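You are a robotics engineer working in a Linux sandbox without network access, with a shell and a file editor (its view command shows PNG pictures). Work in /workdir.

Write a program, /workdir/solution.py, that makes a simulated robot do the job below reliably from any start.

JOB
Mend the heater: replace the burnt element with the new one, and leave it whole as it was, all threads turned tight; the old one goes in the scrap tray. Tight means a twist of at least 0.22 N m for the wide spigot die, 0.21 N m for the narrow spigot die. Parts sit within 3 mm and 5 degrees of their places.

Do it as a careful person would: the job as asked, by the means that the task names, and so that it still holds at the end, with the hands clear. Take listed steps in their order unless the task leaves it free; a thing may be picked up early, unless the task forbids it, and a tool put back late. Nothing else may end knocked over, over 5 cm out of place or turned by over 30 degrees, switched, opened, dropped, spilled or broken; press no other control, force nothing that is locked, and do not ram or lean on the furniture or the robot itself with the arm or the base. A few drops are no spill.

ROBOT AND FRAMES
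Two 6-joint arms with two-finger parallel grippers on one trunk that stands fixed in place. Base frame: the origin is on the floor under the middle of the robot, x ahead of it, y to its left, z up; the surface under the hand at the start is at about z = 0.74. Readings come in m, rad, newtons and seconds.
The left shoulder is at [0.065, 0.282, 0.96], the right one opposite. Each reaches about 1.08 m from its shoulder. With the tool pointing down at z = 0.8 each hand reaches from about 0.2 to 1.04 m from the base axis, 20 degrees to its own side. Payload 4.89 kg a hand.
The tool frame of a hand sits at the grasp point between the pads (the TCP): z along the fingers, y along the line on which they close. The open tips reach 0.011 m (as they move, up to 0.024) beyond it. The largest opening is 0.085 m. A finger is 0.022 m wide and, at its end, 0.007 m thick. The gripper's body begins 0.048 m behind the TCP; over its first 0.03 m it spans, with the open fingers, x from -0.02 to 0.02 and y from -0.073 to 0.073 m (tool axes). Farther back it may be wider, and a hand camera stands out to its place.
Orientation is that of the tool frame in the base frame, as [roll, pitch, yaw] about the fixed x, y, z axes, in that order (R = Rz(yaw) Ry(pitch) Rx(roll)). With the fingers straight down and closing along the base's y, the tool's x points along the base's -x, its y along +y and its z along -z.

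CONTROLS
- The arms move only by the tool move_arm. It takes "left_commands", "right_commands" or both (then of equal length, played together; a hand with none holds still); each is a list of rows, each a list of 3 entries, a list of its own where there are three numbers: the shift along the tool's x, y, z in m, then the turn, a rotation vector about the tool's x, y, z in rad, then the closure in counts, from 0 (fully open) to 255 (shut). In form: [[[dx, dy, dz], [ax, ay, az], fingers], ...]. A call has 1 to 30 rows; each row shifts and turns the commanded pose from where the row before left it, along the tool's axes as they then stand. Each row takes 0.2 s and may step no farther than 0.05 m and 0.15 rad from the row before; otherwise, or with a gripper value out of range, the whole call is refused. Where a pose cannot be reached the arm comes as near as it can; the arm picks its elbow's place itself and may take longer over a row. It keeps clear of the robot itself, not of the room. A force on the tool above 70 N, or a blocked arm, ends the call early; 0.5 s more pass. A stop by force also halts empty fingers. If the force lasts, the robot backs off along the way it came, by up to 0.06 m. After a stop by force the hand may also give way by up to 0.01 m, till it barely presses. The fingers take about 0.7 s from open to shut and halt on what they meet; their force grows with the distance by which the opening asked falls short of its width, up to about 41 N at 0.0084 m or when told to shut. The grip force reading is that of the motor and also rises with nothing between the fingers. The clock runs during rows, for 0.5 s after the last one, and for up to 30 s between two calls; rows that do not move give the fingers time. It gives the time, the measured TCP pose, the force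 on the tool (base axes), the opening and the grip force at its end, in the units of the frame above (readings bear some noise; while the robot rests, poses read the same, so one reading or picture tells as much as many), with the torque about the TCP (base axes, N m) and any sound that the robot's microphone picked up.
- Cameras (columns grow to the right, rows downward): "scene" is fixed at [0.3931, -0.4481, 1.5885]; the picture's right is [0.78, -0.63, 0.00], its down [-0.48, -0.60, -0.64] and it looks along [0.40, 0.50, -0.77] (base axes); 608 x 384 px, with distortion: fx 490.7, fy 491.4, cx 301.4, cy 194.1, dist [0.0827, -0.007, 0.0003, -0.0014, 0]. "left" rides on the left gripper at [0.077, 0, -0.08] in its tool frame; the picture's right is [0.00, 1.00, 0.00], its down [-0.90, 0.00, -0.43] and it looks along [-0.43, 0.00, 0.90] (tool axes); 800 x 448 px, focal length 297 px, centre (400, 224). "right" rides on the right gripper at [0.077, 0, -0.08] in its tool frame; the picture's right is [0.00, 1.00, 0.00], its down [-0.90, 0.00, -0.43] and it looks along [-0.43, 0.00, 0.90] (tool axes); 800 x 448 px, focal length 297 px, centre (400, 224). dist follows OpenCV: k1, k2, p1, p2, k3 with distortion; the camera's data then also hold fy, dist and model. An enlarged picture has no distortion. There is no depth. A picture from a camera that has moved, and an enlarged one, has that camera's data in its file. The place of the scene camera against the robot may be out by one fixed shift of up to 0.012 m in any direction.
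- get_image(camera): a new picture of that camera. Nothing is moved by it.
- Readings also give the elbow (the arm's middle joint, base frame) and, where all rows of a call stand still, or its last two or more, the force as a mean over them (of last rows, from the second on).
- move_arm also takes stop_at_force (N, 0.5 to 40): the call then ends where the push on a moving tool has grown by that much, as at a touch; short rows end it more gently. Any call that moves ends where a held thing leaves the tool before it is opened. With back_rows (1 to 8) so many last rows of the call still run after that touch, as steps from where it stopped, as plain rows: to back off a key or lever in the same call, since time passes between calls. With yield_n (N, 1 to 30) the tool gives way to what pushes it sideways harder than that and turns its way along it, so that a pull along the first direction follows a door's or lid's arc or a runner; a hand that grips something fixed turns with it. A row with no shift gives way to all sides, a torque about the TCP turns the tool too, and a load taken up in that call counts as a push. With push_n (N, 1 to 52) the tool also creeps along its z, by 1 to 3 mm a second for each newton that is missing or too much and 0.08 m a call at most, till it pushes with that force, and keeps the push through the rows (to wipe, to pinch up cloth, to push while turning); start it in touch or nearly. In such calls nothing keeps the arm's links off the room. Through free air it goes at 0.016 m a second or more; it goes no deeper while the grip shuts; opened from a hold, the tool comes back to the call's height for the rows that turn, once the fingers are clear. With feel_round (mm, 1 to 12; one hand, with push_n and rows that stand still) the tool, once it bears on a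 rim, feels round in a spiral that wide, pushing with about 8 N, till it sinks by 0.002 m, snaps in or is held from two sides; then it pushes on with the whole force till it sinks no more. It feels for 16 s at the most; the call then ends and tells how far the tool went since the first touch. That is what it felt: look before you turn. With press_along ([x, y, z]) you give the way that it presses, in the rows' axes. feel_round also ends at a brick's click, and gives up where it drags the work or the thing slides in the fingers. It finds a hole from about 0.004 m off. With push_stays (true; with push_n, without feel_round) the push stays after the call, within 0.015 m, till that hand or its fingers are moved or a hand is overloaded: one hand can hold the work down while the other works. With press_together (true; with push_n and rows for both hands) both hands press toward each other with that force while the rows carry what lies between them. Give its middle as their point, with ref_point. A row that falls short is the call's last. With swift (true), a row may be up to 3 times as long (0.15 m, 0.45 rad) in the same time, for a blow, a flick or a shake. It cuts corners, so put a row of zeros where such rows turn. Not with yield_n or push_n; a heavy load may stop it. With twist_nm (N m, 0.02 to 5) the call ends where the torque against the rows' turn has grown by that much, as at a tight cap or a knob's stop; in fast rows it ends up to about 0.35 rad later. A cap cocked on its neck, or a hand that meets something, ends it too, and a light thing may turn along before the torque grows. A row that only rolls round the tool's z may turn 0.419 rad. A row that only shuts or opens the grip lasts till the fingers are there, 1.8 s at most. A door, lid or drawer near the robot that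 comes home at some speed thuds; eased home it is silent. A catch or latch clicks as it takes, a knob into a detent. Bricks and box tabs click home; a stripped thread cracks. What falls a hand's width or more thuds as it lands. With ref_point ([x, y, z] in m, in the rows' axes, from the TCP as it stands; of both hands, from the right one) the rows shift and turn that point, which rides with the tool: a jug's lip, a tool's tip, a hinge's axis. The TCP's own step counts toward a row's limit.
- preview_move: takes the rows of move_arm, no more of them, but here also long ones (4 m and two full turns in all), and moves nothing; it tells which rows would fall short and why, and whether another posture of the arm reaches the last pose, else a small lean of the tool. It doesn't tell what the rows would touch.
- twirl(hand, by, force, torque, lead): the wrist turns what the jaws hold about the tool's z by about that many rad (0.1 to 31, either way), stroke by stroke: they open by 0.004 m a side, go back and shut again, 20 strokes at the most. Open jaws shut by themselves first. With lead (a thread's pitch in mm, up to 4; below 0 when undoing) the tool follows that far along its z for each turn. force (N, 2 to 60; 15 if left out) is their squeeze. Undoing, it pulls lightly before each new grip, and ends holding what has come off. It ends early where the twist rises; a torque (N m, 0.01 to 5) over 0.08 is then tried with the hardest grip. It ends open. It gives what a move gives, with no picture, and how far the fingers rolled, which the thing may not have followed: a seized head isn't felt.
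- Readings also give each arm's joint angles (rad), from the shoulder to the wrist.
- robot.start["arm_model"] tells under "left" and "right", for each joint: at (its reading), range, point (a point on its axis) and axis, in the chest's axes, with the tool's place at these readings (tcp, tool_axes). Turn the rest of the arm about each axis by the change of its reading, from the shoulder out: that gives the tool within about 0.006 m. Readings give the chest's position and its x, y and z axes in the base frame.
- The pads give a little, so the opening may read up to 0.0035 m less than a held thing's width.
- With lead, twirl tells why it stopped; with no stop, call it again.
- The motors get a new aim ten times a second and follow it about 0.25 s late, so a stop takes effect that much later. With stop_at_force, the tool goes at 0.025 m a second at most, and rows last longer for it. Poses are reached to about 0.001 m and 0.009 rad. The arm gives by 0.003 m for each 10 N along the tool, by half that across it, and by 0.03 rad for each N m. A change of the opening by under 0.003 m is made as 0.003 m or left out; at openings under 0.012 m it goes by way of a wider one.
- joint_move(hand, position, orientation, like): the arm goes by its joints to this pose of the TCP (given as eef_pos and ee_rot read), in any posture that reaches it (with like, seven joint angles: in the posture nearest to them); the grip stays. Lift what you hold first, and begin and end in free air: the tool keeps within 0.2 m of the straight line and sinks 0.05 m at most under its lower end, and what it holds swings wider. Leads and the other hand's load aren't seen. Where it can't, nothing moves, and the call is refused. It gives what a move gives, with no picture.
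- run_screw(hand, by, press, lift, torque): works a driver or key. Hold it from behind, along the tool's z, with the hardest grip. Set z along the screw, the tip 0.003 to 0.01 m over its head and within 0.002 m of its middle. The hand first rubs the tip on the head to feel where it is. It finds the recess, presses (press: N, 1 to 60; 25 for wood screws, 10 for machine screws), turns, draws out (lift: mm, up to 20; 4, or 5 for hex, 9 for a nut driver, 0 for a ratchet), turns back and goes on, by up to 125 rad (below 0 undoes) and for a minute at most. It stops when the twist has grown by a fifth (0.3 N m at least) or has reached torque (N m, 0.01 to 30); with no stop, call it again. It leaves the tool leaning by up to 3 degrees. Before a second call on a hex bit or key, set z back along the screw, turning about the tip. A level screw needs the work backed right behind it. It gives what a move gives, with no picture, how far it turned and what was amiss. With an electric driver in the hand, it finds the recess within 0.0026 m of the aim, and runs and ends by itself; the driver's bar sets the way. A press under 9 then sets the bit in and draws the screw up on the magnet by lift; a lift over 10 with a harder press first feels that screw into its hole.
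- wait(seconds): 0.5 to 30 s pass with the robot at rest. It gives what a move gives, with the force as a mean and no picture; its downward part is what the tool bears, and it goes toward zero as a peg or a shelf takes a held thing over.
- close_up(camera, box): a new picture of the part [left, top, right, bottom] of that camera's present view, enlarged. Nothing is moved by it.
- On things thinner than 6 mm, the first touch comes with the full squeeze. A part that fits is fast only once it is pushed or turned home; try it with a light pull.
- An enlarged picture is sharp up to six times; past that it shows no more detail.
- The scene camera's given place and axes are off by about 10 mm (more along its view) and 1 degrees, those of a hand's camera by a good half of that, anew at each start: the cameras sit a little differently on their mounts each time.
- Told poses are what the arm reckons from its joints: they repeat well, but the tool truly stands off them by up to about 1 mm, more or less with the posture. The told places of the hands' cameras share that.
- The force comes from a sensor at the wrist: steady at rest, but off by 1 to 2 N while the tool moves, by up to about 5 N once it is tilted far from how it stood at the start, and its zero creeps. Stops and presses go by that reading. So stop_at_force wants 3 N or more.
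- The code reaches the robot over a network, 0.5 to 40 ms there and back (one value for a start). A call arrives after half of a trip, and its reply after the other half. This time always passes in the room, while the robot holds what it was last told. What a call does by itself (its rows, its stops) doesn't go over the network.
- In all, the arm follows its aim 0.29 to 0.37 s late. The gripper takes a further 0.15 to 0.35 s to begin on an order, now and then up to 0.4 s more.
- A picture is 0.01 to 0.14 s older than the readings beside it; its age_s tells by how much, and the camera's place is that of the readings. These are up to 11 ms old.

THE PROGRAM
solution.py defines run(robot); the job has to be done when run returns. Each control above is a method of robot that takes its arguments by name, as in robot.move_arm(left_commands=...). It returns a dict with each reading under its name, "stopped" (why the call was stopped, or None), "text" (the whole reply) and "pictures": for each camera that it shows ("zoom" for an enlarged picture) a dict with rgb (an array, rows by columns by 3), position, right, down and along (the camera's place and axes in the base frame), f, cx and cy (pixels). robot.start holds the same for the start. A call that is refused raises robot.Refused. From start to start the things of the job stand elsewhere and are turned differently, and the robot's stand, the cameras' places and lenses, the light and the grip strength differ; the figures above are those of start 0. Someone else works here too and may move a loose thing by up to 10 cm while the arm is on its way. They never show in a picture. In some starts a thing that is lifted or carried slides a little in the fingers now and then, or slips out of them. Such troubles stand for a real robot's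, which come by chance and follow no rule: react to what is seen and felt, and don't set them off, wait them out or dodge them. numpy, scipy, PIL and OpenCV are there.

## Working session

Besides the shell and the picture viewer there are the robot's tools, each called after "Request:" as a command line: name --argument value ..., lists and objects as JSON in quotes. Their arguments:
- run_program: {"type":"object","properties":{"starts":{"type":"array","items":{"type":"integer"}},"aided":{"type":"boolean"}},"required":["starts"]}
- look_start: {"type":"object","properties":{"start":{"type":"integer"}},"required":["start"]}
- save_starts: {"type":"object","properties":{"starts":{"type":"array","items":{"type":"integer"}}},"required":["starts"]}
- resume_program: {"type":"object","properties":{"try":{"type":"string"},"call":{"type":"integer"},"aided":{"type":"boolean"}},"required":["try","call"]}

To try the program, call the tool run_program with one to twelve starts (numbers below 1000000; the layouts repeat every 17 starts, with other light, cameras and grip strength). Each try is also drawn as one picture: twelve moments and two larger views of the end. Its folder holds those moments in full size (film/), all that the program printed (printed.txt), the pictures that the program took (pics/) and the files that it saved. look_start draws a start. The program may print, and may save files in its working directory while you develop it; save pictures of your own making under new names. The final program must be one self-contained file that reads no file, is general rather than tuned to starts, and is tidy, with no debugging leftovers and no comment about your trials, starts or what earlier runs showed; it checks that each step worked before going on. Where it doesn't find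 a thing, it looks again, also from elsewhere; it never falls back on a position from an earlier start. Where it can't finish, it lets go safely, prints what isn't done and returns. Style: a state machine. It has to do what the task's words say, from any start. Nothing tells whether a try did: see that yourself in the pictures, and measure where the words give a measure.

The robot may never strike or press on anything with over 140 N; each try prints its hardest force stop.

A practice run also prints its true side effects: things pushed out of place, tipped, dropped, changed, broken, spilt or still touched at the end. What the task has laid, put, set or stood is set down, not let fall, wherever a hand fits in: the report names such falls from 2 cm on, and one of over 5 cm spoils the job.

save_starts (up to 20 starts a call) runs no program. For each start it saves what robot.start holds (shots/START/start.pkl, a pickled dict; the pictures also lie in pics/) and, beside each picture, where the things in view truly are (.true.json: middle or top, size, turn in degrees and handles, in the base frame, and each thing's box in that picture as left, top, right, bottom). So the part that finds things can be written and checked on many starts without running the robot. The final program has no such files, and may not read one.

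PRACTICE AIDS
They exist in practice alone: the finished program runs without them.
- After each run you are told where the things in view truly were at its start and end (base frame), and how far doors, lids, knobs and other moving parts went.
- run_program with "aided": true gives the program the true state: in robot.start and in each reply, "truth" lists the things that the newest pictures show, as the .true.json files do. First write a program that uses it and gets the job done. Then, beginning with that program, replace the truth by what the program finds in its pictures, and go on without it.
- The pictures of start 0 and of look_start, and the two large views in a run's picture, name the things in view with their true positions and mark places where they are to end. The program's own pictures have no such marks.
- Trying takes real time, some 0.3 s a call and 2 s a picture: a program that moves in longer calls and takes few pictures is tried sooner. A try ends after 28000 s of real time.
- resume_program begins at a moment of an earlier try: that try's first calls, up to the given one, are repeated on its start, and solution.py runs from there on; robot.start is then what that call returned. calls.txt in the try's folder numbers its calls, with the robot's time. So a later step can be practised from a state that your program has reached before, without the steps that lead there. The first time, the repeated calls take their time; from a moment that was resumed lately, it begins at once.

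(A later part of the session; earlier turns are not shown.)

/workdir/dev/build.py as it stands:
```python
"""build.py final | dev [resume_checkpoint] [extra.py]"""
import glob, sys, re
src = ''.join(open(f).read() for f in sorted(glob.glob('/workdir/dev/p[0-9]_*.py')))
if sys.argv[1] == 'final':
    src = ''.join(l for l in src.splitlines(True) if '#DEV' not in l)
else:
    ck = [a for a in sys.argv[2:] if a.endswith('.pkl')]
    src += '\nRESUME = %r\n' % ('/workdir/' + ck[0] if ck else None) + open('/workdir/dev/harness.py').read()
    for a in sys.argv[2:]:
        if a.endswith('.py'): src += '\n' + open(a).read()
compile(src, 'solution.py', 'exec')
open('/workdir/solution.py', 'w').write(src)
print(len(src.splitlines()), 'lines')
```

```bash
cd /workdir && cut -c1-175 runs/010_start1/printed.txt | grep -v truth | head -90
```

```text
[0 t0 r0] SURVEY None None right
      fit p1 heater        ROUGH      q0.75 s1.00 (681.6 36.6 776.2 | 0.9 -0.3 89.9) d=[ 3.8 -1.6 -3.8 16.  -5.3 -1.6] col=[227 180  79]
      fit p1 heater        ROUGH      q0.21 s1.00 (673.9 17.6 774.5 | -0.0 0.1 89.6) d=[ 4.9 -1.9 -5.5 -0.3  1.8 -7. ] col=[101  74  37]
      fit p1 heater        ROUGH      q0.09 s1.00 (655.7 -98.0 777.5 | 0.2 -0.3 -97.8) d=[ -2.9   1.5  -2.5   3.8  -6.1 -34.2] col=[55 39 25]
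      fit p1 heater        ROUGH      q0.12 s1.00 (660.3 -7.3 776.2 | 0.1 0.4 87.6) d=[ 0.1 -2.3 -3.8  1.2  6.9  8.7] col=[104 102  89]
      fit p2 heater        ROUGH      q0.83 s1.00 (681.1 36.2 775.8 | 1.3 0.0 89.8) d=[ 0.9  0.5 -4.2 22.7  0.3 -3.2] col=[170 135  68]
      fit p2 heater        ROUGH      q0.23 s1.00 (667.1 38.2 775.8 | 0.7 -0.3 77.3) d=[ -0.8  -1.6  -4.2  12.8  -5.7 -19.7] col=[171 136  69]
      fit p2 heater        ROUGH      q0.06 s1.00 (644.8 32.3 775.5 | 0.2 -0.2 98.7) d=[-1.2 -1.2 -4.5  3.6 -3.2  0.1] col=[67 60 33]
      fit p2 heater        ROUGH      q0.09 s1.00 (675.4 62.6 785.7 | -0.1 0.1 91.6) d=[ 3.3  2.1  5.7 -2.   2.1 28.2] col=[142 108  97]
      fit p3 leaflet       ROUGH      q0.13 s1.00 (860.8 83.7 740.6 | -0.0 0.0 -0.1) d=[ 1.6  0.2  0.6 -0.4  0.3 -9.3] col=[73 93 73]
      fit p3 leaflet       ROUGH      q0.25 s1.00 (860.3 -45.7 740.9 | 0.1 0.0 -0.0) d=[ 1.1  2.8  0.9  1.4  0.2 -7.8] col=[74 94 75]
      fit p3 leaflet       ROUGH      q0.18 s1.00 (860.2 50.2 741.2 | 0.1 -0.0 -0.0) d=[ 1.   2.7  1.2  1.4 -0.3 -7.8] col=[70 87 70]
      fit p3 leaflet       ROUGH      q0.28 s1.00 (892.0 81.9 737.6 | -0.2 0.1 -4.3) d=[ 0.8 -0.8 -2.4 -2.9  1.6  4.2] col=[154 152 133]
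      fit p3 leaflet       ROUGH      q0.20 s1.00 (880.5 75.8 738.4 | -0.1 0.0 0.3) d=[-0.7 -1.7 -1.6 -2.3  0.5 -3.2] col=[197 191 167]
      fit p4 leaflet       ROUGH      q0.27 s1.00 (860.7 -41.1 740.7 | 0.0 0.0 -0.0) d=[ 1.5  1.4  0.7  0.6  0.1 -7.7] col=[68 86 68]
      fit p4 leaflet       ROUGH      q0.22 s1.00 (861.4 56.5 740.2 | -0.0 0.0 -0.2) d=[ 2.2 -3.2  0.2 -0.8  0.6 10.7] col=[67 84 67]
      fit p4 leaflet       ROUGH      q0.23 s1.00 (890.3 75.0 739.1 | 0.0 0.0 1.1) d=[ -0.9   1.8  -0.9   0.8   0.6 -10.6] col=[185 180 156]
      fit p4 leaflet       ROUGH      q0.15 s1.00 (861.2 90.9 740.5 | 0.0 0.0 -0.1) d=[ 2.   1.4  0.5  0.8  0.  -9.1] col=[67 85 67]
      fit p4 leaflet       ROUGH      q0.08 s1.00 (860.9 -6.3 740.7 | 0.0 -0.0 -0.1) d=[ 1.6  0.2  0.7  0.  -0.1 -8.8] col=[69 88 70]
      fit p5 leaflet       ROUGH      q0.37 s1.00 (861.1 77.3 740.5 | -0.1 0.0 -0.3) d=[  1.9   1.8   0.5  -2.2   0.5 -12.6] col=[67 86 67]
      fit p5 leaflet       ROUGH      q0.43 s1.00 (879.8 74.9 739.3 | -0.3 0.0 0.2) d=[ 0.5  1.1 -0.7 -4.7  0.6 16.8] col=[181 176 154]
      fit p5 leaflet       ROUGH      q0.36 s1.00 (888.4 75.9 739.3 | -0.1 0.0 -2.2) d=[-0.8 -0.6 -0.7 -2.5  0.  18.8] col=[174 169 149]
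      fit p5 leaflet       ROUGH      q0.12 s1.00 (860.2 43.8 741.3 | 0.1 -0.0 -0.0) d=[ 1.   2.3  1.3  1.5 -0.5 -8.3] col=[62 78 62]
      fit p5 leaflet       ROUGH      q0.20 s1.00 (861.1 -53.1 740.3 | 0.0 -0.0 0.0) d=[-0.1  1.4  0.3  0.6 -0.3 -6.9] col=[65 82 66]
[11 t15 r17] CALIBRATE None None right
      fit p6 heater        ROUGH      q0.83 s1.00 (687.6 39.5 776.4 | 0.8 0.5 90.0) d=[ 0.5  1.5 -3.6 14.5  8.9 -0.9] col=[173 139  74]
      fit p6 heater        ROUGH      q0.09 s0.88 (687.9 16.9 780.1 | -0.0 -0.4 90.2) d=[-2.   1.2  0.1 -0.8 -7.   4.2] col=[145 112  73]
      fit p6 heater        ROUGH      q0.13 s0.98 (687.9 27.3 780.8 | -0.6 -0.7 -83.6) d=[ -1.9  -1.    0.8 -10.3 -11.6  10.2] col=[150 117  60]
      fit p6 heater        ROUGH      q0.17 s0.97 (686.0 58.6 777.1 | 0.2 0.0 91.3) d=[ -0.5  -3.   -2.9   3.6   0.3 -28.5] col=[171 137 107]
      fit p7 heater        ROUGH      q0.74 s1.00 (683.1 36.6 776.9 | 1.2 -0.3 89.9) d=[ 1.7 -2.  -3.1 20.4 -4.8 -0.9] col=[161 126  60]
      fit p7 heater        ROUGH      q0.15 s0.90 (664.3 14.4 784.7 | -0.3 -0.3 86.6) d=[-0.6  0.8  4.7 -4.8 -5.9 -8.1] col=[111 101  48]
      fit p7 heater        ROUGH      q0.08 s0.90 (666.7 28.5 777.5 | -0.2 -0.1 114.7) d=[  0.6  -2.5  -2.5  -3.3  -0.9 -25.8] col=[91 77 34]
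      fit p7 heater        ROUGH      q0.06 s0.75 (649.9 19.7 780.2 | -0.4 0.4 77.4) d=[  0.4   1.4   0.2  -7.1   6.3 -17.2] col=[75 64 45]
      fit p7 heater        ROUGH      q0.08 s0.99 (673.6 44.2 779.8 | 0.0 -0.0 -99.7) d=[  1.2   0.8  -0.2   0.2  -0.2 -17. ] col=[155 121  64]
      fit p8 heater        ROUGH      q0.73 s1.00 (682.9 35.9 776.6 | 1.1 -0.0 89.8) d=[-1.   0.1 -3.4 19.2 -0.4 -2.8] col=[135 104  49]
      fit p8 heater        ROUGH      q0.18 s1.00 (671.0 37.4 775.4 | 0.1 0.3 78.6) d=[-3.1 -2.4 -4.6  1.   5.5  3.9] col=[108  81  37]
      fit p8 heater        ROUGH      q0.07 s0.94 (669.8 58.5 781.0 | 0.1 0.0 98.5) d=[ 1.7  0.9  1.   1.8  0.4 -3.1] col=[115  87  38]
      fit p8 heater        ROUGH      q0.04 s0.85 (657.2 55.7 778.3 | -0.3 -0.1 108.5) d=[  1.8  -3.3  -1.7  -5.5  -1.4 -31.8] col=[98 76 60]
      fit p8 heater        ROUGH      q0.06 s1.00 (678.4 22.6 776.8 | 0.5 0.7 -92.2) d=[-1.3  3.3 -3.2  7.9 12.8 11.8] col=[154 122  58]
      fit p9 heater        ROUGH      q0.73 s1.00 (679.8 40.7 775.3 | -0.2 0.1 90.0) d=[-2.3 -0.7 -4.7 -3.2  1.2 -0.7] col=[154 120  56]
      fit p9 heater        ROUGH      q0.21 s0.97 (679.8 56.5 771.0 | -0.0 0.4 89.9) d=[-4.5  1.3 -9.  -0.5  6.8 -1.1] col=[125 104  44]
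      fit p9 heater        ROUGH      q0.08 s0.94 (670.3 61.7 775.8 | 0.1 -0.2 97.6) d=[ -1.4  -1.2  -4.2   1.6  -3.7 -18.7] col=[157 125  61]
      fit p9 heater        ROUGH      q0.07 s1.00 (663.3 29.1 782.3 | -0.0 -0.1 -111.0) d=[  0.2   0.6   2.3  -0.1  -1.6 -11.1] col=[104 101  83]
      calibrated right q0.77 (684.0 40.3 779.4 | 0.0 -0.0 90.0) [  3.4  -2.1  -2.2 -18.6   3.1  -2. ]
        view 6 q0.91 [-0.08  0.15  2.86]
        view 7 q0.76 [ 0.26 -0.05 -0.3 ]
        view 8 q0.71 [-0.17 -0.05 -0.53]
        view 9 q0.68 [-0.01  0.29  3.33]
      fit p10 heater        ROUGH      q0.81 s1.00 (680.4 41.1 788.2 | 0.8 -0.1 90.0) d=[-2.  -0.5  8.8 14.4 -2.6  0.2] col=[155 116  58]
      fit p10 heater        ROUGH      q0.11 s1.00 (680.7 49.9 784.0 | 0.0 0.7 89.7) d=[-7.1  1.2  4.6  0.4 11.4 -4.6] col=[153 115  58]
      fit p10 heater        ROUGH      q0.26 s0.88 (680.1 21.6 786.7 | 0.3 0.1 90.5) d=[-1.4 -0.1  7.3  5.5  2.3  8.3] col=[131 101  45]
      fit p10 heater        ROUGH      q0.08 s0.97 (683.0 28.6 777.6 | -0.1 -0.3 -84.5) d=[-1.1 -0.9 -1.8 -1.6 -4.8 -5.6] col=[139 102  41]
      fit p10 heater        ROUGH      q0.05 s1.00 (666.5 40.9 779.4 | -0.0 -0.0 98.9) d=[-0.2 -0.6 -0.  -0.3 -0.9  3.7] col=[135  98  47]
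      fit p11 heater        ROUGH      q0.71 s1.00 (683.5 43.3 788.5 | 0.5 -0.4 90.0) d=[-1.7  4.5  9.1  8.2 -7.6  0.5] col=[144 106  49]
      fit p11 heater        ROUGH      q0.17 s1.00 (681.6 39.2 773.7 | -0.4 0.5 90.0) d=[-1.9 -3.7 -5.7 -6.6  9.4  0.6] col=[120  88  38]
      fit p11 heater        ROUGH      q0.08 s0.90 (675.2 63.6 779.3 | -0.2 0.1 102.0) d=[ 2.6  0.1 -0.1 -3.1  0.9  6.9] col=[146 118 106]
      fit p11 heater        ROUGH      q0.10 s0.93 (679.1 20.6 784.0 | -0.1 -0.2 96.1) d=[-0.4  0.8  4.6 -1.  -3.7  4.7] col=[115  84  34]
      fit p11 heater        ROUGH      q0.16 s0.92 (684.6 61.8 787.1 | 0.1 0.3 89.5) d=[-1.3  3.4  7.7  2.6  5.3 -9.3] col=[149 124 110]
      fit p12 heater        ROUGH      q0.67 s1.00 (683.5 42.7 787.8 | 0.5 -0.1 89.9) d=[ 3.6  4.5  8.4  8.8 -1.8 -2.4] col=[150 112  51]
      fit p12 heater        ROUGH      q0.18 s1.00 (675.3 45.7 780.2 | 0.2 -0.1 79.6) d=[  0.8  -1.1   0.8   3.3  -2.3 -29.7] col=[122  89  41]
      fit p12 heater        ROUGH      q0.09 s1.00 (671.6 37.7 779.5 | -0.5 0.4 93.9) d=[  2.4  -2.    0.1  -8.7   6.9 -32.6] col=[130  93  47]
      fit p12 heater        ROUGH      q0.05 s1.00 (708.0 33.6 776.9 | -0.1 -0.2 84.3) d=[-1.2 -2.1 -2.5 -2.3 -4.   2.1] col=[159 129  87]
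      fit p13 heater        ROUGH      q0.70 s1.00 (685.8 39.6 787.5 | -0.1 -0.1 90.0) d=[ 4.6 -1.8  8.1 -2.5 -1.   0.4] col=[153 113  51]
      fit p13 heater        ROUGH      q0.09 s0.99 (688.1 49.6 777.3 | -0.1 -0.3 87.1) d=[-1.5 -0.2 -2.1 -2.1 -5.2 -0.4] col=[134  96  43]
      fit p13 heater        ROUGH      q0.21 s1.00 (694.2 40.2 784.5 | -0.4 0.4 97.0) d=[  1.7   3.5   5.1  -6.8   7.2 -30.1] col=[155 115  53]
      fit p13 heater        ROUGH      q0.15 s0.94 (683.7 23.7 780.3 | 0.1 0.1 -95.5) d=[-2.3  1.6  0.9  0.9  1.2  5.9] col=[152 111  57]
      fit p13 heater        ROUGH      q0.09 s0.93 (675.3 60.8 782.4 | -0.0 -0.1 -72.0) d=[  0.    3.3   3.   -0.3  -1.9 -40.7] col=[132  94  36]
      calibrated left q0.73 (683.1 40.5 778.7 | 0.0 -0.0 90.0) [-2.1 -5.9  8.5 -7.  -1.7 -2.9]
        view 10 q0.86 [ 0.05 -0.06  2.07]
        view 11 q0.71 [ 0.23  0.   -0.09]
        view 12 q0.66 [-0.14 -0.01 -0.83]
        view 13 q0.70 [-0.08 -0.07  2.86]
[47 t80 r83] TAKE_STOCK None None right
      fit p14 scrap tray    LEVEL      q0.73 s0.54 (597.4 -202.7 748.8 | -0.0 -0.0 89.0) d=[-1.2 -0.1  0.1 -0.  -0.  27.9] col=[185  92  81]
      fit p14 scrap tray    ASKEW      q0.77 s0.60 (597.9 -202.4 749.0 | -1.0 0.9 89.1) d=[ -0.9  -0.6   0.3 -17.7  16.2  28.6] col=[184  91  80]
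      fit p14 scrap tray    LEVEL      q0.53 s0.58 (591.8 -214.4 748.6 | -0.0 -0.0 89.8) d=[ 1.1  1.5 -0.1 -0.2 -0.  -4. ] col=[194  94  83]
      fit p14 scrap tray    ASKEW      q0.59 s0.60 (595.5 -214.9 748.1 | -1.0 -0.5 91.0) d=[  0.6  -2.2  -0.6 -17.   -8.3  17.8] col=[189  93  82]
      fit p14 scrap tray    LEVEL      q0.63 s0.54 (599.2 -214.5 748.5 | 0.0 -0.0 90.1) d=[ 1.   2.1 -0.2  0.  -0.   1.8] col=[181  91  80]
      fit p14 scrap tray    ASKEW      q0.60 s0.54 (599.4 -214.5 748.3 | -0.5 -0.2 90.1) d=[ 0.9  1.9 -0.4 -9.4 -4.2  1.9] col=[181  91  80]
      fit p14 scrap tray    LEVEL      q0.20 s0.62 (620.9 -271.3 748.7 | -0.0 -0.0 -0.0) d=[-0.4  0.2 -0.  -0.  -0.  -0.8] col=[143  99  90]
      fit p14 scrap tray    ASKEW      q0.23 s0.64 (622.8 -271.4 748.0 | 3.3 2.6 -1.2) d=[  1.5   0.1  -0.7  57.7  44.6 -22.4] col=[143 100  91]
      fit p15 new element   LEVEL      q0.50 s1.00 (749.3 -165.1 748.7 | 0.0 -0.0 -93.0) d=[-1.2 -3.1 -0.   0.  -0.   6. ] col=[242 245 227]
      fit p15 new element   ASKEW      q0.50 s1.00 (749.7 -165.0 747.9 | 0.3 -0.4 -93.2) d=[-1.3 -2.7 -0.8  4.6 -6.4  3.2] col=[241 245 227]
      fit p15 new element   LEVEL      q0.26 s1.00 (741.8 -309.3 748.6 | -0.0 0.0 87.0) d=[ -2.9   3.6  -0.1  -0.    0.  -16.5] col=[116 117 106]
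      fit p15 new element   ASKEW      q0.26 s1.00 (742.5 -309.6 746.9 | -0.3 -1.1 87.5) d=[ -3.2   2.9  -1.8  -5.2 -19.9  -7.9] col=[116 117 107]
      fit p15 new element   LEVEL      q0.25 s1.00 (750.9 -180.9 748.7 | 0.0 0.0 -93.0) d=[ 4.5 -1.1  0.   0.1  0.   7.3] col=[87 88 81]
      fit p15 new element   ASKEW      q0.27 s1.00 (750.6 -179.9 744.4 | -7.2 1.1 -90.8) d=[   3.6   -1.5   -4.3 -125.5   16.1   46.5] col=[81 81 74]
      fit p15 new element   LEVEL      q0.20 s1.00 (756.1 -149.5 748.8 | 0.0 -0.0 -93.0) d=[-3.   1.6  0.1  0.1 -0.1  6.4] col=[138 140 128]
      fit p15 new element   ASKEW      q0.21 s1.00 (755.3 -150.5 750.8 | 0.1 -1.2 -93.6) d=[ -2.    0.9   2.1   2.4 -21.4  -3.8] col=[138 140 128]
      fit p15 new element   LEVEL      q0.00 s0.94 (868.5 -58.0 748.7 | -0.0 -0.0 90.5) d=[ 0.6  1.4 -0.  -0.  -0.  -2.4] col=[158 153 131]
```

View /workdir/runs/010_start1/film.png

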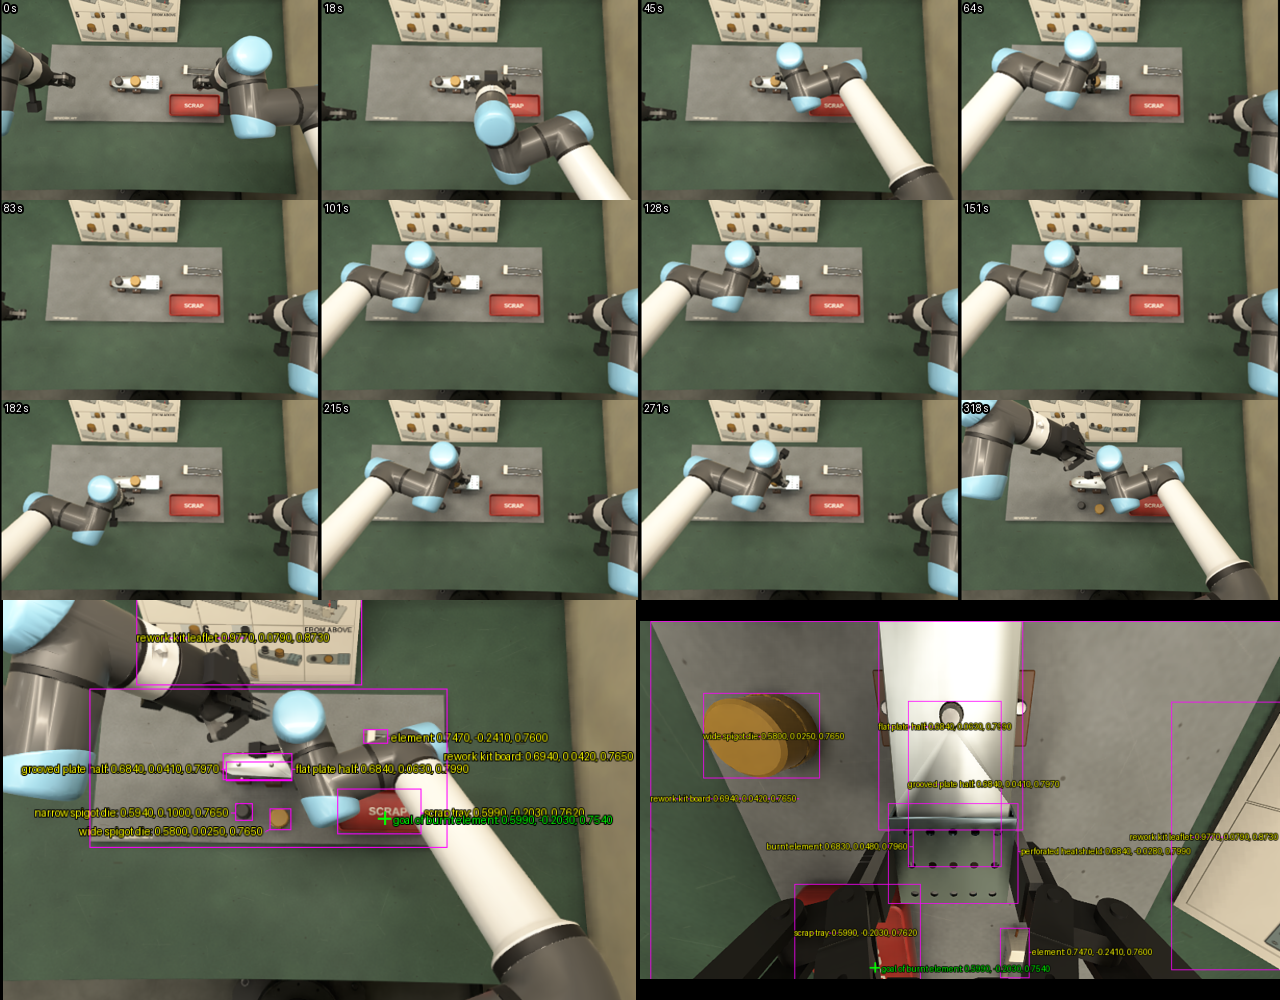

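```bash
cd /workdir/dev; ls -la . ../runs; wc -l p*.py harness.py build.py lib.py; cat p0_head.py p1_shape.py p2_parts.py
```

```text
.:
total 140
drwxr-xr-x 2 agent agent  4096 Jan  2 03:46 .
drwxr-xr-x 7 agent agent  4096 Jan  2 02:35 ..
-rw-r--r-- 1 agent agent  4794 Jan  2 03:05 base.py
-rw-r--r-- 1 agent agent   639 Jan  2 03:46 build.py
-rw-r--r-- 1 agent agent   474 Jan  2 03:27 cal1.pkl
-rw-r--r-- 1 agent agent  2843 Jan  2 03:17 e1.py
-rw-r--r-- 1 agent agent   468 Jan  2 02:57 grid.py
-rw-r--r-- 1 agent agent  4918 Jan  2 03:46 harness.py
-rw-r--r-- 1 agent agent  3240 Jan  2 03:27 lib.py
-rw-r--r-- 1 agent agent  2123 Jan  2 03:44 p0_head.py
-rw-r--r-- 1 agent agent  5033 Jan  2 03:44 p1_shape.py
-rw-r--r-- 1 agent agent  4536 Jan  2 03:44 p2_parts.py
-rw-r--r-- 1 agent agent  9982 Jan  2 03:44 p3_vision.py
-rw-r--r-- 1 agent agent  9649 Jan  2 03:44 p4_arm.py
-rw-r--r-- 1 agent agent 12474 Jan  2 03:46 p5_bench.py
-rw-r--r-- 1 agent agent 21838 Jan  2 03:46 p6_job.py
-rw-r--r-- 1 agent agent  1816 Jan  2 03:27 t1.py
-rw-r--r-- 1 agent agent  2382 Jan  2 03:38 t2.py

../runs:
total 44
drwxr-xr-x 11 agent agent 4096 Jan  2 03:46 .
drwxr-xr-x  7 agent agent 4096 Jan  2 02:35 ..
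drwxr-xr-x  4 agent agent 4096 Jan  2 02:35 002_start1
drwxr-xr-x  4 agent agent 4096 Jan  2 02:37 003_start1
drwxr-xr-x  4 agent agent 4096 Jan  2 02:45 004_start1
drwxr-xr-x  4 agent agent 4096 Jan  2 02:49 005_start1
drwxr-xr-x  4 agent agent 4096 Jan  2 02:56 006_start1
drwxr-xr-x  4 agent agent 4096 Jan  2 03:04 007_start1
drwxr-xr-x  4 agent agent 4096 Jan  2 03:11 008_start1
drwxr-xr-x  4 agent agent 4096 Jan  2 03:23 009_start1
drwxr-xr-x  6 agent agent 4096 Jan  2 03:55 010_start1
   89 p0_head.py
  121 p1_shape.py
  137 p2_parts.py
  202 p3_vision.py
  212 p4_arm.py
  278 p5_bench.py
  499 p6_job.py
  103 harness.py
   13 build.py
   52 lib.py
 1706 total
import enum
import functools
import itertools
import math

import cv2
import numpy as np
from scipy.optimize import least_squares
from scipy.spatial.transform import Rotation

MM = 0.001
X, Y, Z = np.eye(3)
DOWN = np.diag([-1.0, 1.0, -1.0])

# The gripper: closure counts, the openings they give, and the fingertips' reach beyond the tool point.
CLOSURES = (255, 200, 160, 140, 120, 100, 80, 40, 0)
GAPS = np.array([0, 18.5, 31.2, 38.5, 45.1, 52.4, 58.3, 72.4, 85.1]) * MM
TIP_REACHES = np.array([24.2, 24.1, 23.6, 22.8, 21.7, 20.4, 19.4, 15.5, 10.9]) * MM


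class Trouble(Exception):
    """A step has not worked."""


# ---------------------------------------------------------------- poses

def rot(axis, angle):
    return cv2.Rodrigues(np.asarray(axis, float) * angle)[0]


def rotvec(R):
    return Rotation.from_matrix(R).as_rotvec()


def pose(position=(0, 0, 0), rotation=None):
    T = np.eye(4)
    T[:3, 3] = position
    if rotation is not None:
        T[:3, :3] = rotation
    return T


def flat_pose(x, y, z, yaw=0.0):
    return pose((x, y, z), rot((0, 0, 1), yaw))


def nudge(step):
    """The pose for a 6-vector of shift and rotation vector."""
    return pose(step[:3], rot(step[3:], 1))


def offset(A, B):
    """The 6-vector that takes pose A to pose B, in A's axes."""
    D = inverse(A) @ B
    return np.r_[D[:3, 3], rotvec(D[:3, :3])]


def inverse(T):
    return pose(-T[:3, :3].T @ T[:3, 3], T[:3, :3].T)


def moved(T, shift):
    return pose(T[:3, 3] + shift, T[:3, :3])


def turned(T, rotation, centre):
    return pose(centre + rotation @ (T[:3, 3] - centre), rotation @ T[:3, :3])


def apply(T, points):
    return np.asarray(points, float) @ T[:3, :3].T + T[:3, 3]


def heading(T):
    return math.atan2(T[1, 0], T[0, 0])


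def swing(a, b):
    """The rotation vector that takes direction a to direction b the shortest way."""
    axis = np.cross(a, b)
    return unit(axis) * math.atan2(np.linalg.norm(axis), a @ b)


def wrap(angle):
    return (angle + math.pi) % (2 * math.pi) - math.pi


def unit(v):
    return v / np.maximum(np.linalg.norm(v, axis=-1, keepdims=True), 1e-12)


# ---------------------------------------------------------------- shapes

class Shape:
    """Edges, round rods and convex solids of a rigid thing. Built in mm, kept in m."""

    def __init__(self):
        self.points = np.zeros((0, 3))
        self.tangents = np.zeros((0, 3))
        self.radii = np.zeros(0)
        self.solids = []
        self.corners = np.zeros((0, 3))
        self.labels = []  #DEV

    def _add(self, points, tangents, radius=0.0):
        self.points = np.vstack([self.points, points * MM])
        self.tangents = np.vstack([self.tangents, unit(tangents)])
        self.radii = np.r_[self.radii, np.full(len(points), radius * MM)]
        self.labels += [len(set(self.labels))] * len(points)  #DEV

    def line(self, a, b, radius=0.0, step=2.5):
        """A straight edge, or with a radius the two outlines of a rod."""
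        a, b = np.array(a, float), np.array(b, float)
        n = max(1, round(np.linalg.norm(b - a) / step))
        points = a + np.outer((np.arange(n) + 0.5) / n, b - a)
        for r in {radius, -radius}:
            self._add(points, np.tile(b - a, (n, 1)), r)

    def rim(self, corners, z, closed=True, step=2.5):
        corners = [(x, y, z) for x, y in corners]
        for a, b in zip(corners, corners[1:] + corners[:closed]):
            self.line(a, b, step=step)

    def arc(self, x, y, z, r, start=0.0, sweep=2 * math.pi, radius=0.0, step=2.0):
        n = max(8, round(r * sweep / step))
        a = start + sweep * (np.arange(n) + 0.5) / n
        c, s, zero = np.cos(a), np.sin(a), np.zeros(n)
        for side in {radius, -radius}:
            self._add(np.c_[x + r * c, y + r * s, zero + z], np.c_[-s, c, zero], side)

    def prism(self, corners, low, high):
        """A convex solid over an anticlockwise outline; it hides the edges behind it."""
        a = np.array(corners, float) * MM
        d = unit(np.roll(a, -1, 0) - a)
        normals = np.c_[d[:, 1], -d[:, 0], np.zeros(len(a))]
        sides = np.c_[normals, (normals[:, :2] * a).sum(1)]
        self.solids.append(np.vstack([sides, [0, 0, 1, high * MM], [0, 0, -1, -low * MM]]))
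        for z in (low, high):
            self.corners = np.vstack([self.corners, np.c_[a, np.full(len(a), z * MM)]])
        return self

    def block(self, corners, low, high):
        """A prism with all its edges."""
        corners = [tuple(c) for c in corners]
        for z in (low, high):
            self.rim(corners, z, step=6)
        for x, y in corners:
            self.line((x, y, low), (x, y, high), step=6)
        self.prism(corners, low, high)

    def post(self, x, y, r, low, high):
        a = np.arange(16) * math.pi / 8
        self.prism(np.c_[x + r * np.cos(a), y + r * np.sin(a)], low, high)

    def join(self, other, T):
        self.points = np.vstack([self.points, apply(T, other.points)])
        self.tangents = np.vstack([self.tangents, other.tangents @ T[:3, :3].T])
        self.radii = np.r_[self.radii, other.radii]
        self.solids += other.solids_at(T)
        self.corners = np.vstack([self.corners, apply(T, other.corners)])
        self.labels += [l + 100 * (1 + max(self.labels + [-100]) // 100) for l in other.labels]  #DEV
        return self

    def solids_at(self, T):
        return [move_solid(T, s) for s in self.solids]

    def seen_from(self, eye):
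        """The edge points for an eye at this place in the shape's own frame."""
        sight = eye - self.points
        sight -= self.tangents * (sight * self.tangents).sum(1, keepdims=True)
        sine = np.abs(self.radii) / np.maximum(np.linalg.norm(sight, axis=1), 0.03)
        sight = unit(sight)
        across = np.cross(self.tangents, sight) * (self.radii * np.sqrt(1 - sine ** 2))[:, None]
        return self.points + across + sight * (np.abs(self.radii) * sine)[:, None]


def move_solid(T, planes):
    normals = planes[:, :3] @ T[:3, :3].T
    return np.c_[normals, planes[:, 3] + normals @ T[:3, 3]]


def hidden(points, eye, solids, skin):
    """Which points have a solid, grown by skin, between them and the eye."""
    out = np.zeros(len(points), bool)
    for planes in solids:
        outside = points @ planes[:, :3].T - planes[:, 3] - skin
        rate = (eye - points) @ planes[:, :3].T
        t = -outside / np.where(np.abs(rate) < 1e-9, 1e-9, rate)
        enter = np.where(rate < 0, t, 0.0).max(1).clip(0)
        leave = np.where(rate >= 0, t, 1.0).min(1).clip(None, 1)
        out |= enter < leave
    return out


def clearance(points, solids):
    """About how far the nearest of the points stays outside the solids."""
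    if not solids:
        return 1.0
    planes = np.vstack(solids)
    firsts = np.cumsum([0] + [len(s) for s in solids[:-1]])
    return np.maximum.reduceat(planes[:, :3] @ points.T - planes[:, 3:], firsts).min()


def box(x0, x1, y0, y1):
    return [(x0, y0), (x1, y0), (x1, y1), (x0, y1)]


def mirrored(half):
    """The anticlockwise outline whose left half, from tail to nose, is given."""
    return [(x, -y) for x, y in half] + half[::-1]


# The heater's frame: x towards its nose, z up, the origin under the wide die's stud.

STUD_PITCH = 66
PLATE_SIDE = [(-52, 26), (-38, 26), (78, 21.6), (92, 15.6), (98, 8.6)]


def die_shape(r):
    s = Shape()
    s.arc(0, 0, 30, r - 2)
    s.arc(0, 0, 28, r)
    s.arc(0, 0, 0, r + 1)
    s.line((0, 0, 13), (0, 0, 28), radius=r)
    s.line((0, 0, 0), (0, 0, 11), radius=r + 1)
    s.post(0, 0, r, 0, 28)
    s.post(0, 0, r + 1, 0, 11)
    s.post(0, 0, r - 2, 28, 30)
    return s


def plate_shape():
    s = Shape()
    outline = mirrored(PLATE_SIDE)
    s.rim(outline, 9.7)
    s.rim(outline, 0.3)
    for x in (0, STUD_PITCH):
        s.arc(x, 0, 10, 4.6, step=0.8)
    s.prism(outline, 0, 10)
    return s


def shield_shape():
    s = Shape()
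    s.rim(box(-26, 26, -28, 28), 22.5)
    for y in (-28, 28):
        s.line((-26, y, 0), (26, y, 0))
        for x in (-26, 26):
            s.line((x, y, 0), (x, y, 22))
    for x in (-19, 0, 19):
        for y in range(-20, 21, 10):
            s.arc(x, y, 22.5, 2)
    s.prism(box(-26, 26, -28, 28), 21, 22.5)
    s.prism(box(-26, 26, -28, -26.6), 0, 22)
    s.prism(box(-26, 26, 26.6, 28), 0, 22)
    return s


def element_shape():
    s = Shape()
    block, bend = box(-8, 8, -20, 20), 140
    s.rim(block, 21.8)
    s.rim(block, 0.2)
    for x, y in block:
        s.line((x, y, 1), (x, y, 21))
    for y in (-13, 13):
        s.line((8, y, 4), (bend, y, 4), radius=4, step=4)
        s.prism(box(8, bend + 10, y - 2.8, y + 2.8), 1.2, 6.8)
    s.arc(bend, 0, 4, 13, -math.pi / 2, math.pi, radius=4, step=2.5)
    s.prism(block, 0, 22)
    s.prism(box(bend + 10.2, bend + 15.8, -8, 8), 1.2, 6.8)
    return s


def stud_shape():
    s = Shape()
    s.arc(0, 0, 34, 3, step=0.8)
    s.line((0, 0, 15), (0, 0, 32), radius=4, step=1.5)
    s.post(0, 0, 3.7, 14, 33)
    return s


def grooved_shape():
    s = Shape()
    outline = mirrored([(-56.5, 26)] + PLATE_SIDE[1:])
    s.rim(outline, 13.8, closed=False)
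    s.rim(outline, 0.2, closed=False)
    tail = [(-56.5, 26), (-96, 26), (-96, -26), (-56.5, -26)]
    s.rim(tail, 5.8, closed=False)
    s.rim(tail, 0.2, closed=False)
    for r, x in ((8.3, -52), (17.7, -56.5)):
        s.arc(71, 0, 14, r, -math.pi / 2, math.pi)
        for y in (-r, r):
            s.line((x, y, 14), (71, y, 14), step=4)
    s.line((-52, -8.3, 14), (-52, 8.3, 14), step=1.5)
    for y in (-1, 1):
        s.line((-56.5, 17.7 * y, 14), (-56.5, 26 * y, 14), step=1.5)
    for x in (0, STUD_PITCH):
        s.join(stud_shape(), pose((x * MM, 0, 0)))
    s.prism(outline, 0, 14)
    s.prism(box(-96, -56.5, -26, 26), 0, 6)
    return s


def tray_shape():
    s = Shape()
    for z, grow in ((25, 0), (25, -3), (0, 0)):
        for side in (-1, 1):
            s.line((-95, side * (45 + grow), z), (95, side * (45 + grow), z), step=5)
            s.line((side * (105 + grow), -35, z), (side * (105 + grow), 35, z), step=4)
    for wall in (box(-105, 105, -45, -42), box(-105, 105, 42, 45), box(-105, -102, -45, 45), box(102, 105, -45, 45)):
        s.prism(wall, 0, 25)
    return s


def leaflet_shape():
    """A card that stands like a tent. The origin is the middle of its front foot; x points back."""
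    s = Shape()
    s.line((0, -210, 0), (0, 210, 0), step=12)
    for y in (-210, 210):
        s.line((0, y, 0), (60, y, 165), step=12)
    s.join(Shape().prism([(0, 0), (193, 0), (96, 265)], -210, 210), pose(rotation=rot(X, math.pi / 2)))
    return s


@functools.lru_cache(maxsize=None)
def hand_shape(gap):
    """The gripper, its camera and the wrist in the tool frame, at an opening in whole mm."""
    s, side = Shape(), Shape()
    y, tip = gap / 2, tip_reach(gap * MM) / MM
    for half_width, outline in (
            (11, [(y, tip), (y, tip - 38), (y + 7.5, tip - 38), (y + 7.5, tip)]),
            (14, [(y + 3, tip - 24), (y + 3, tip - 58), (y + 31, tip - 58), (y + 31, tip - 46), (y + 10, tip - 24)]),
            (20, [(y + 18, tip - 45), (8, -80), (8, -100), (68, -100), (68, -84), (y + 31, tip - 48)])):
        for corners in (outline, [(-a, b) for a, b in outline[::-1]]):
            side.block(corners, -half_width, half_width)
    s.join(side, pose(rotation=np.array([Y, Z, X]).T))
    s.block(box(-20, 20, -42, 42), -80, -48)
    s.block(box(52, 116, -26, 26), -140, -68)
    ring = np.arange(12) * math.pi / 6
    s.block(np.c_[np.cos(ring), np.sin(ring)] * 50, -260, -80)
    return s


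def tip_reach(gap):
    """How far the fingertips stand beyond the tool point."""
    return np.interp(gap, GAPS, TIP_REACHES)
```

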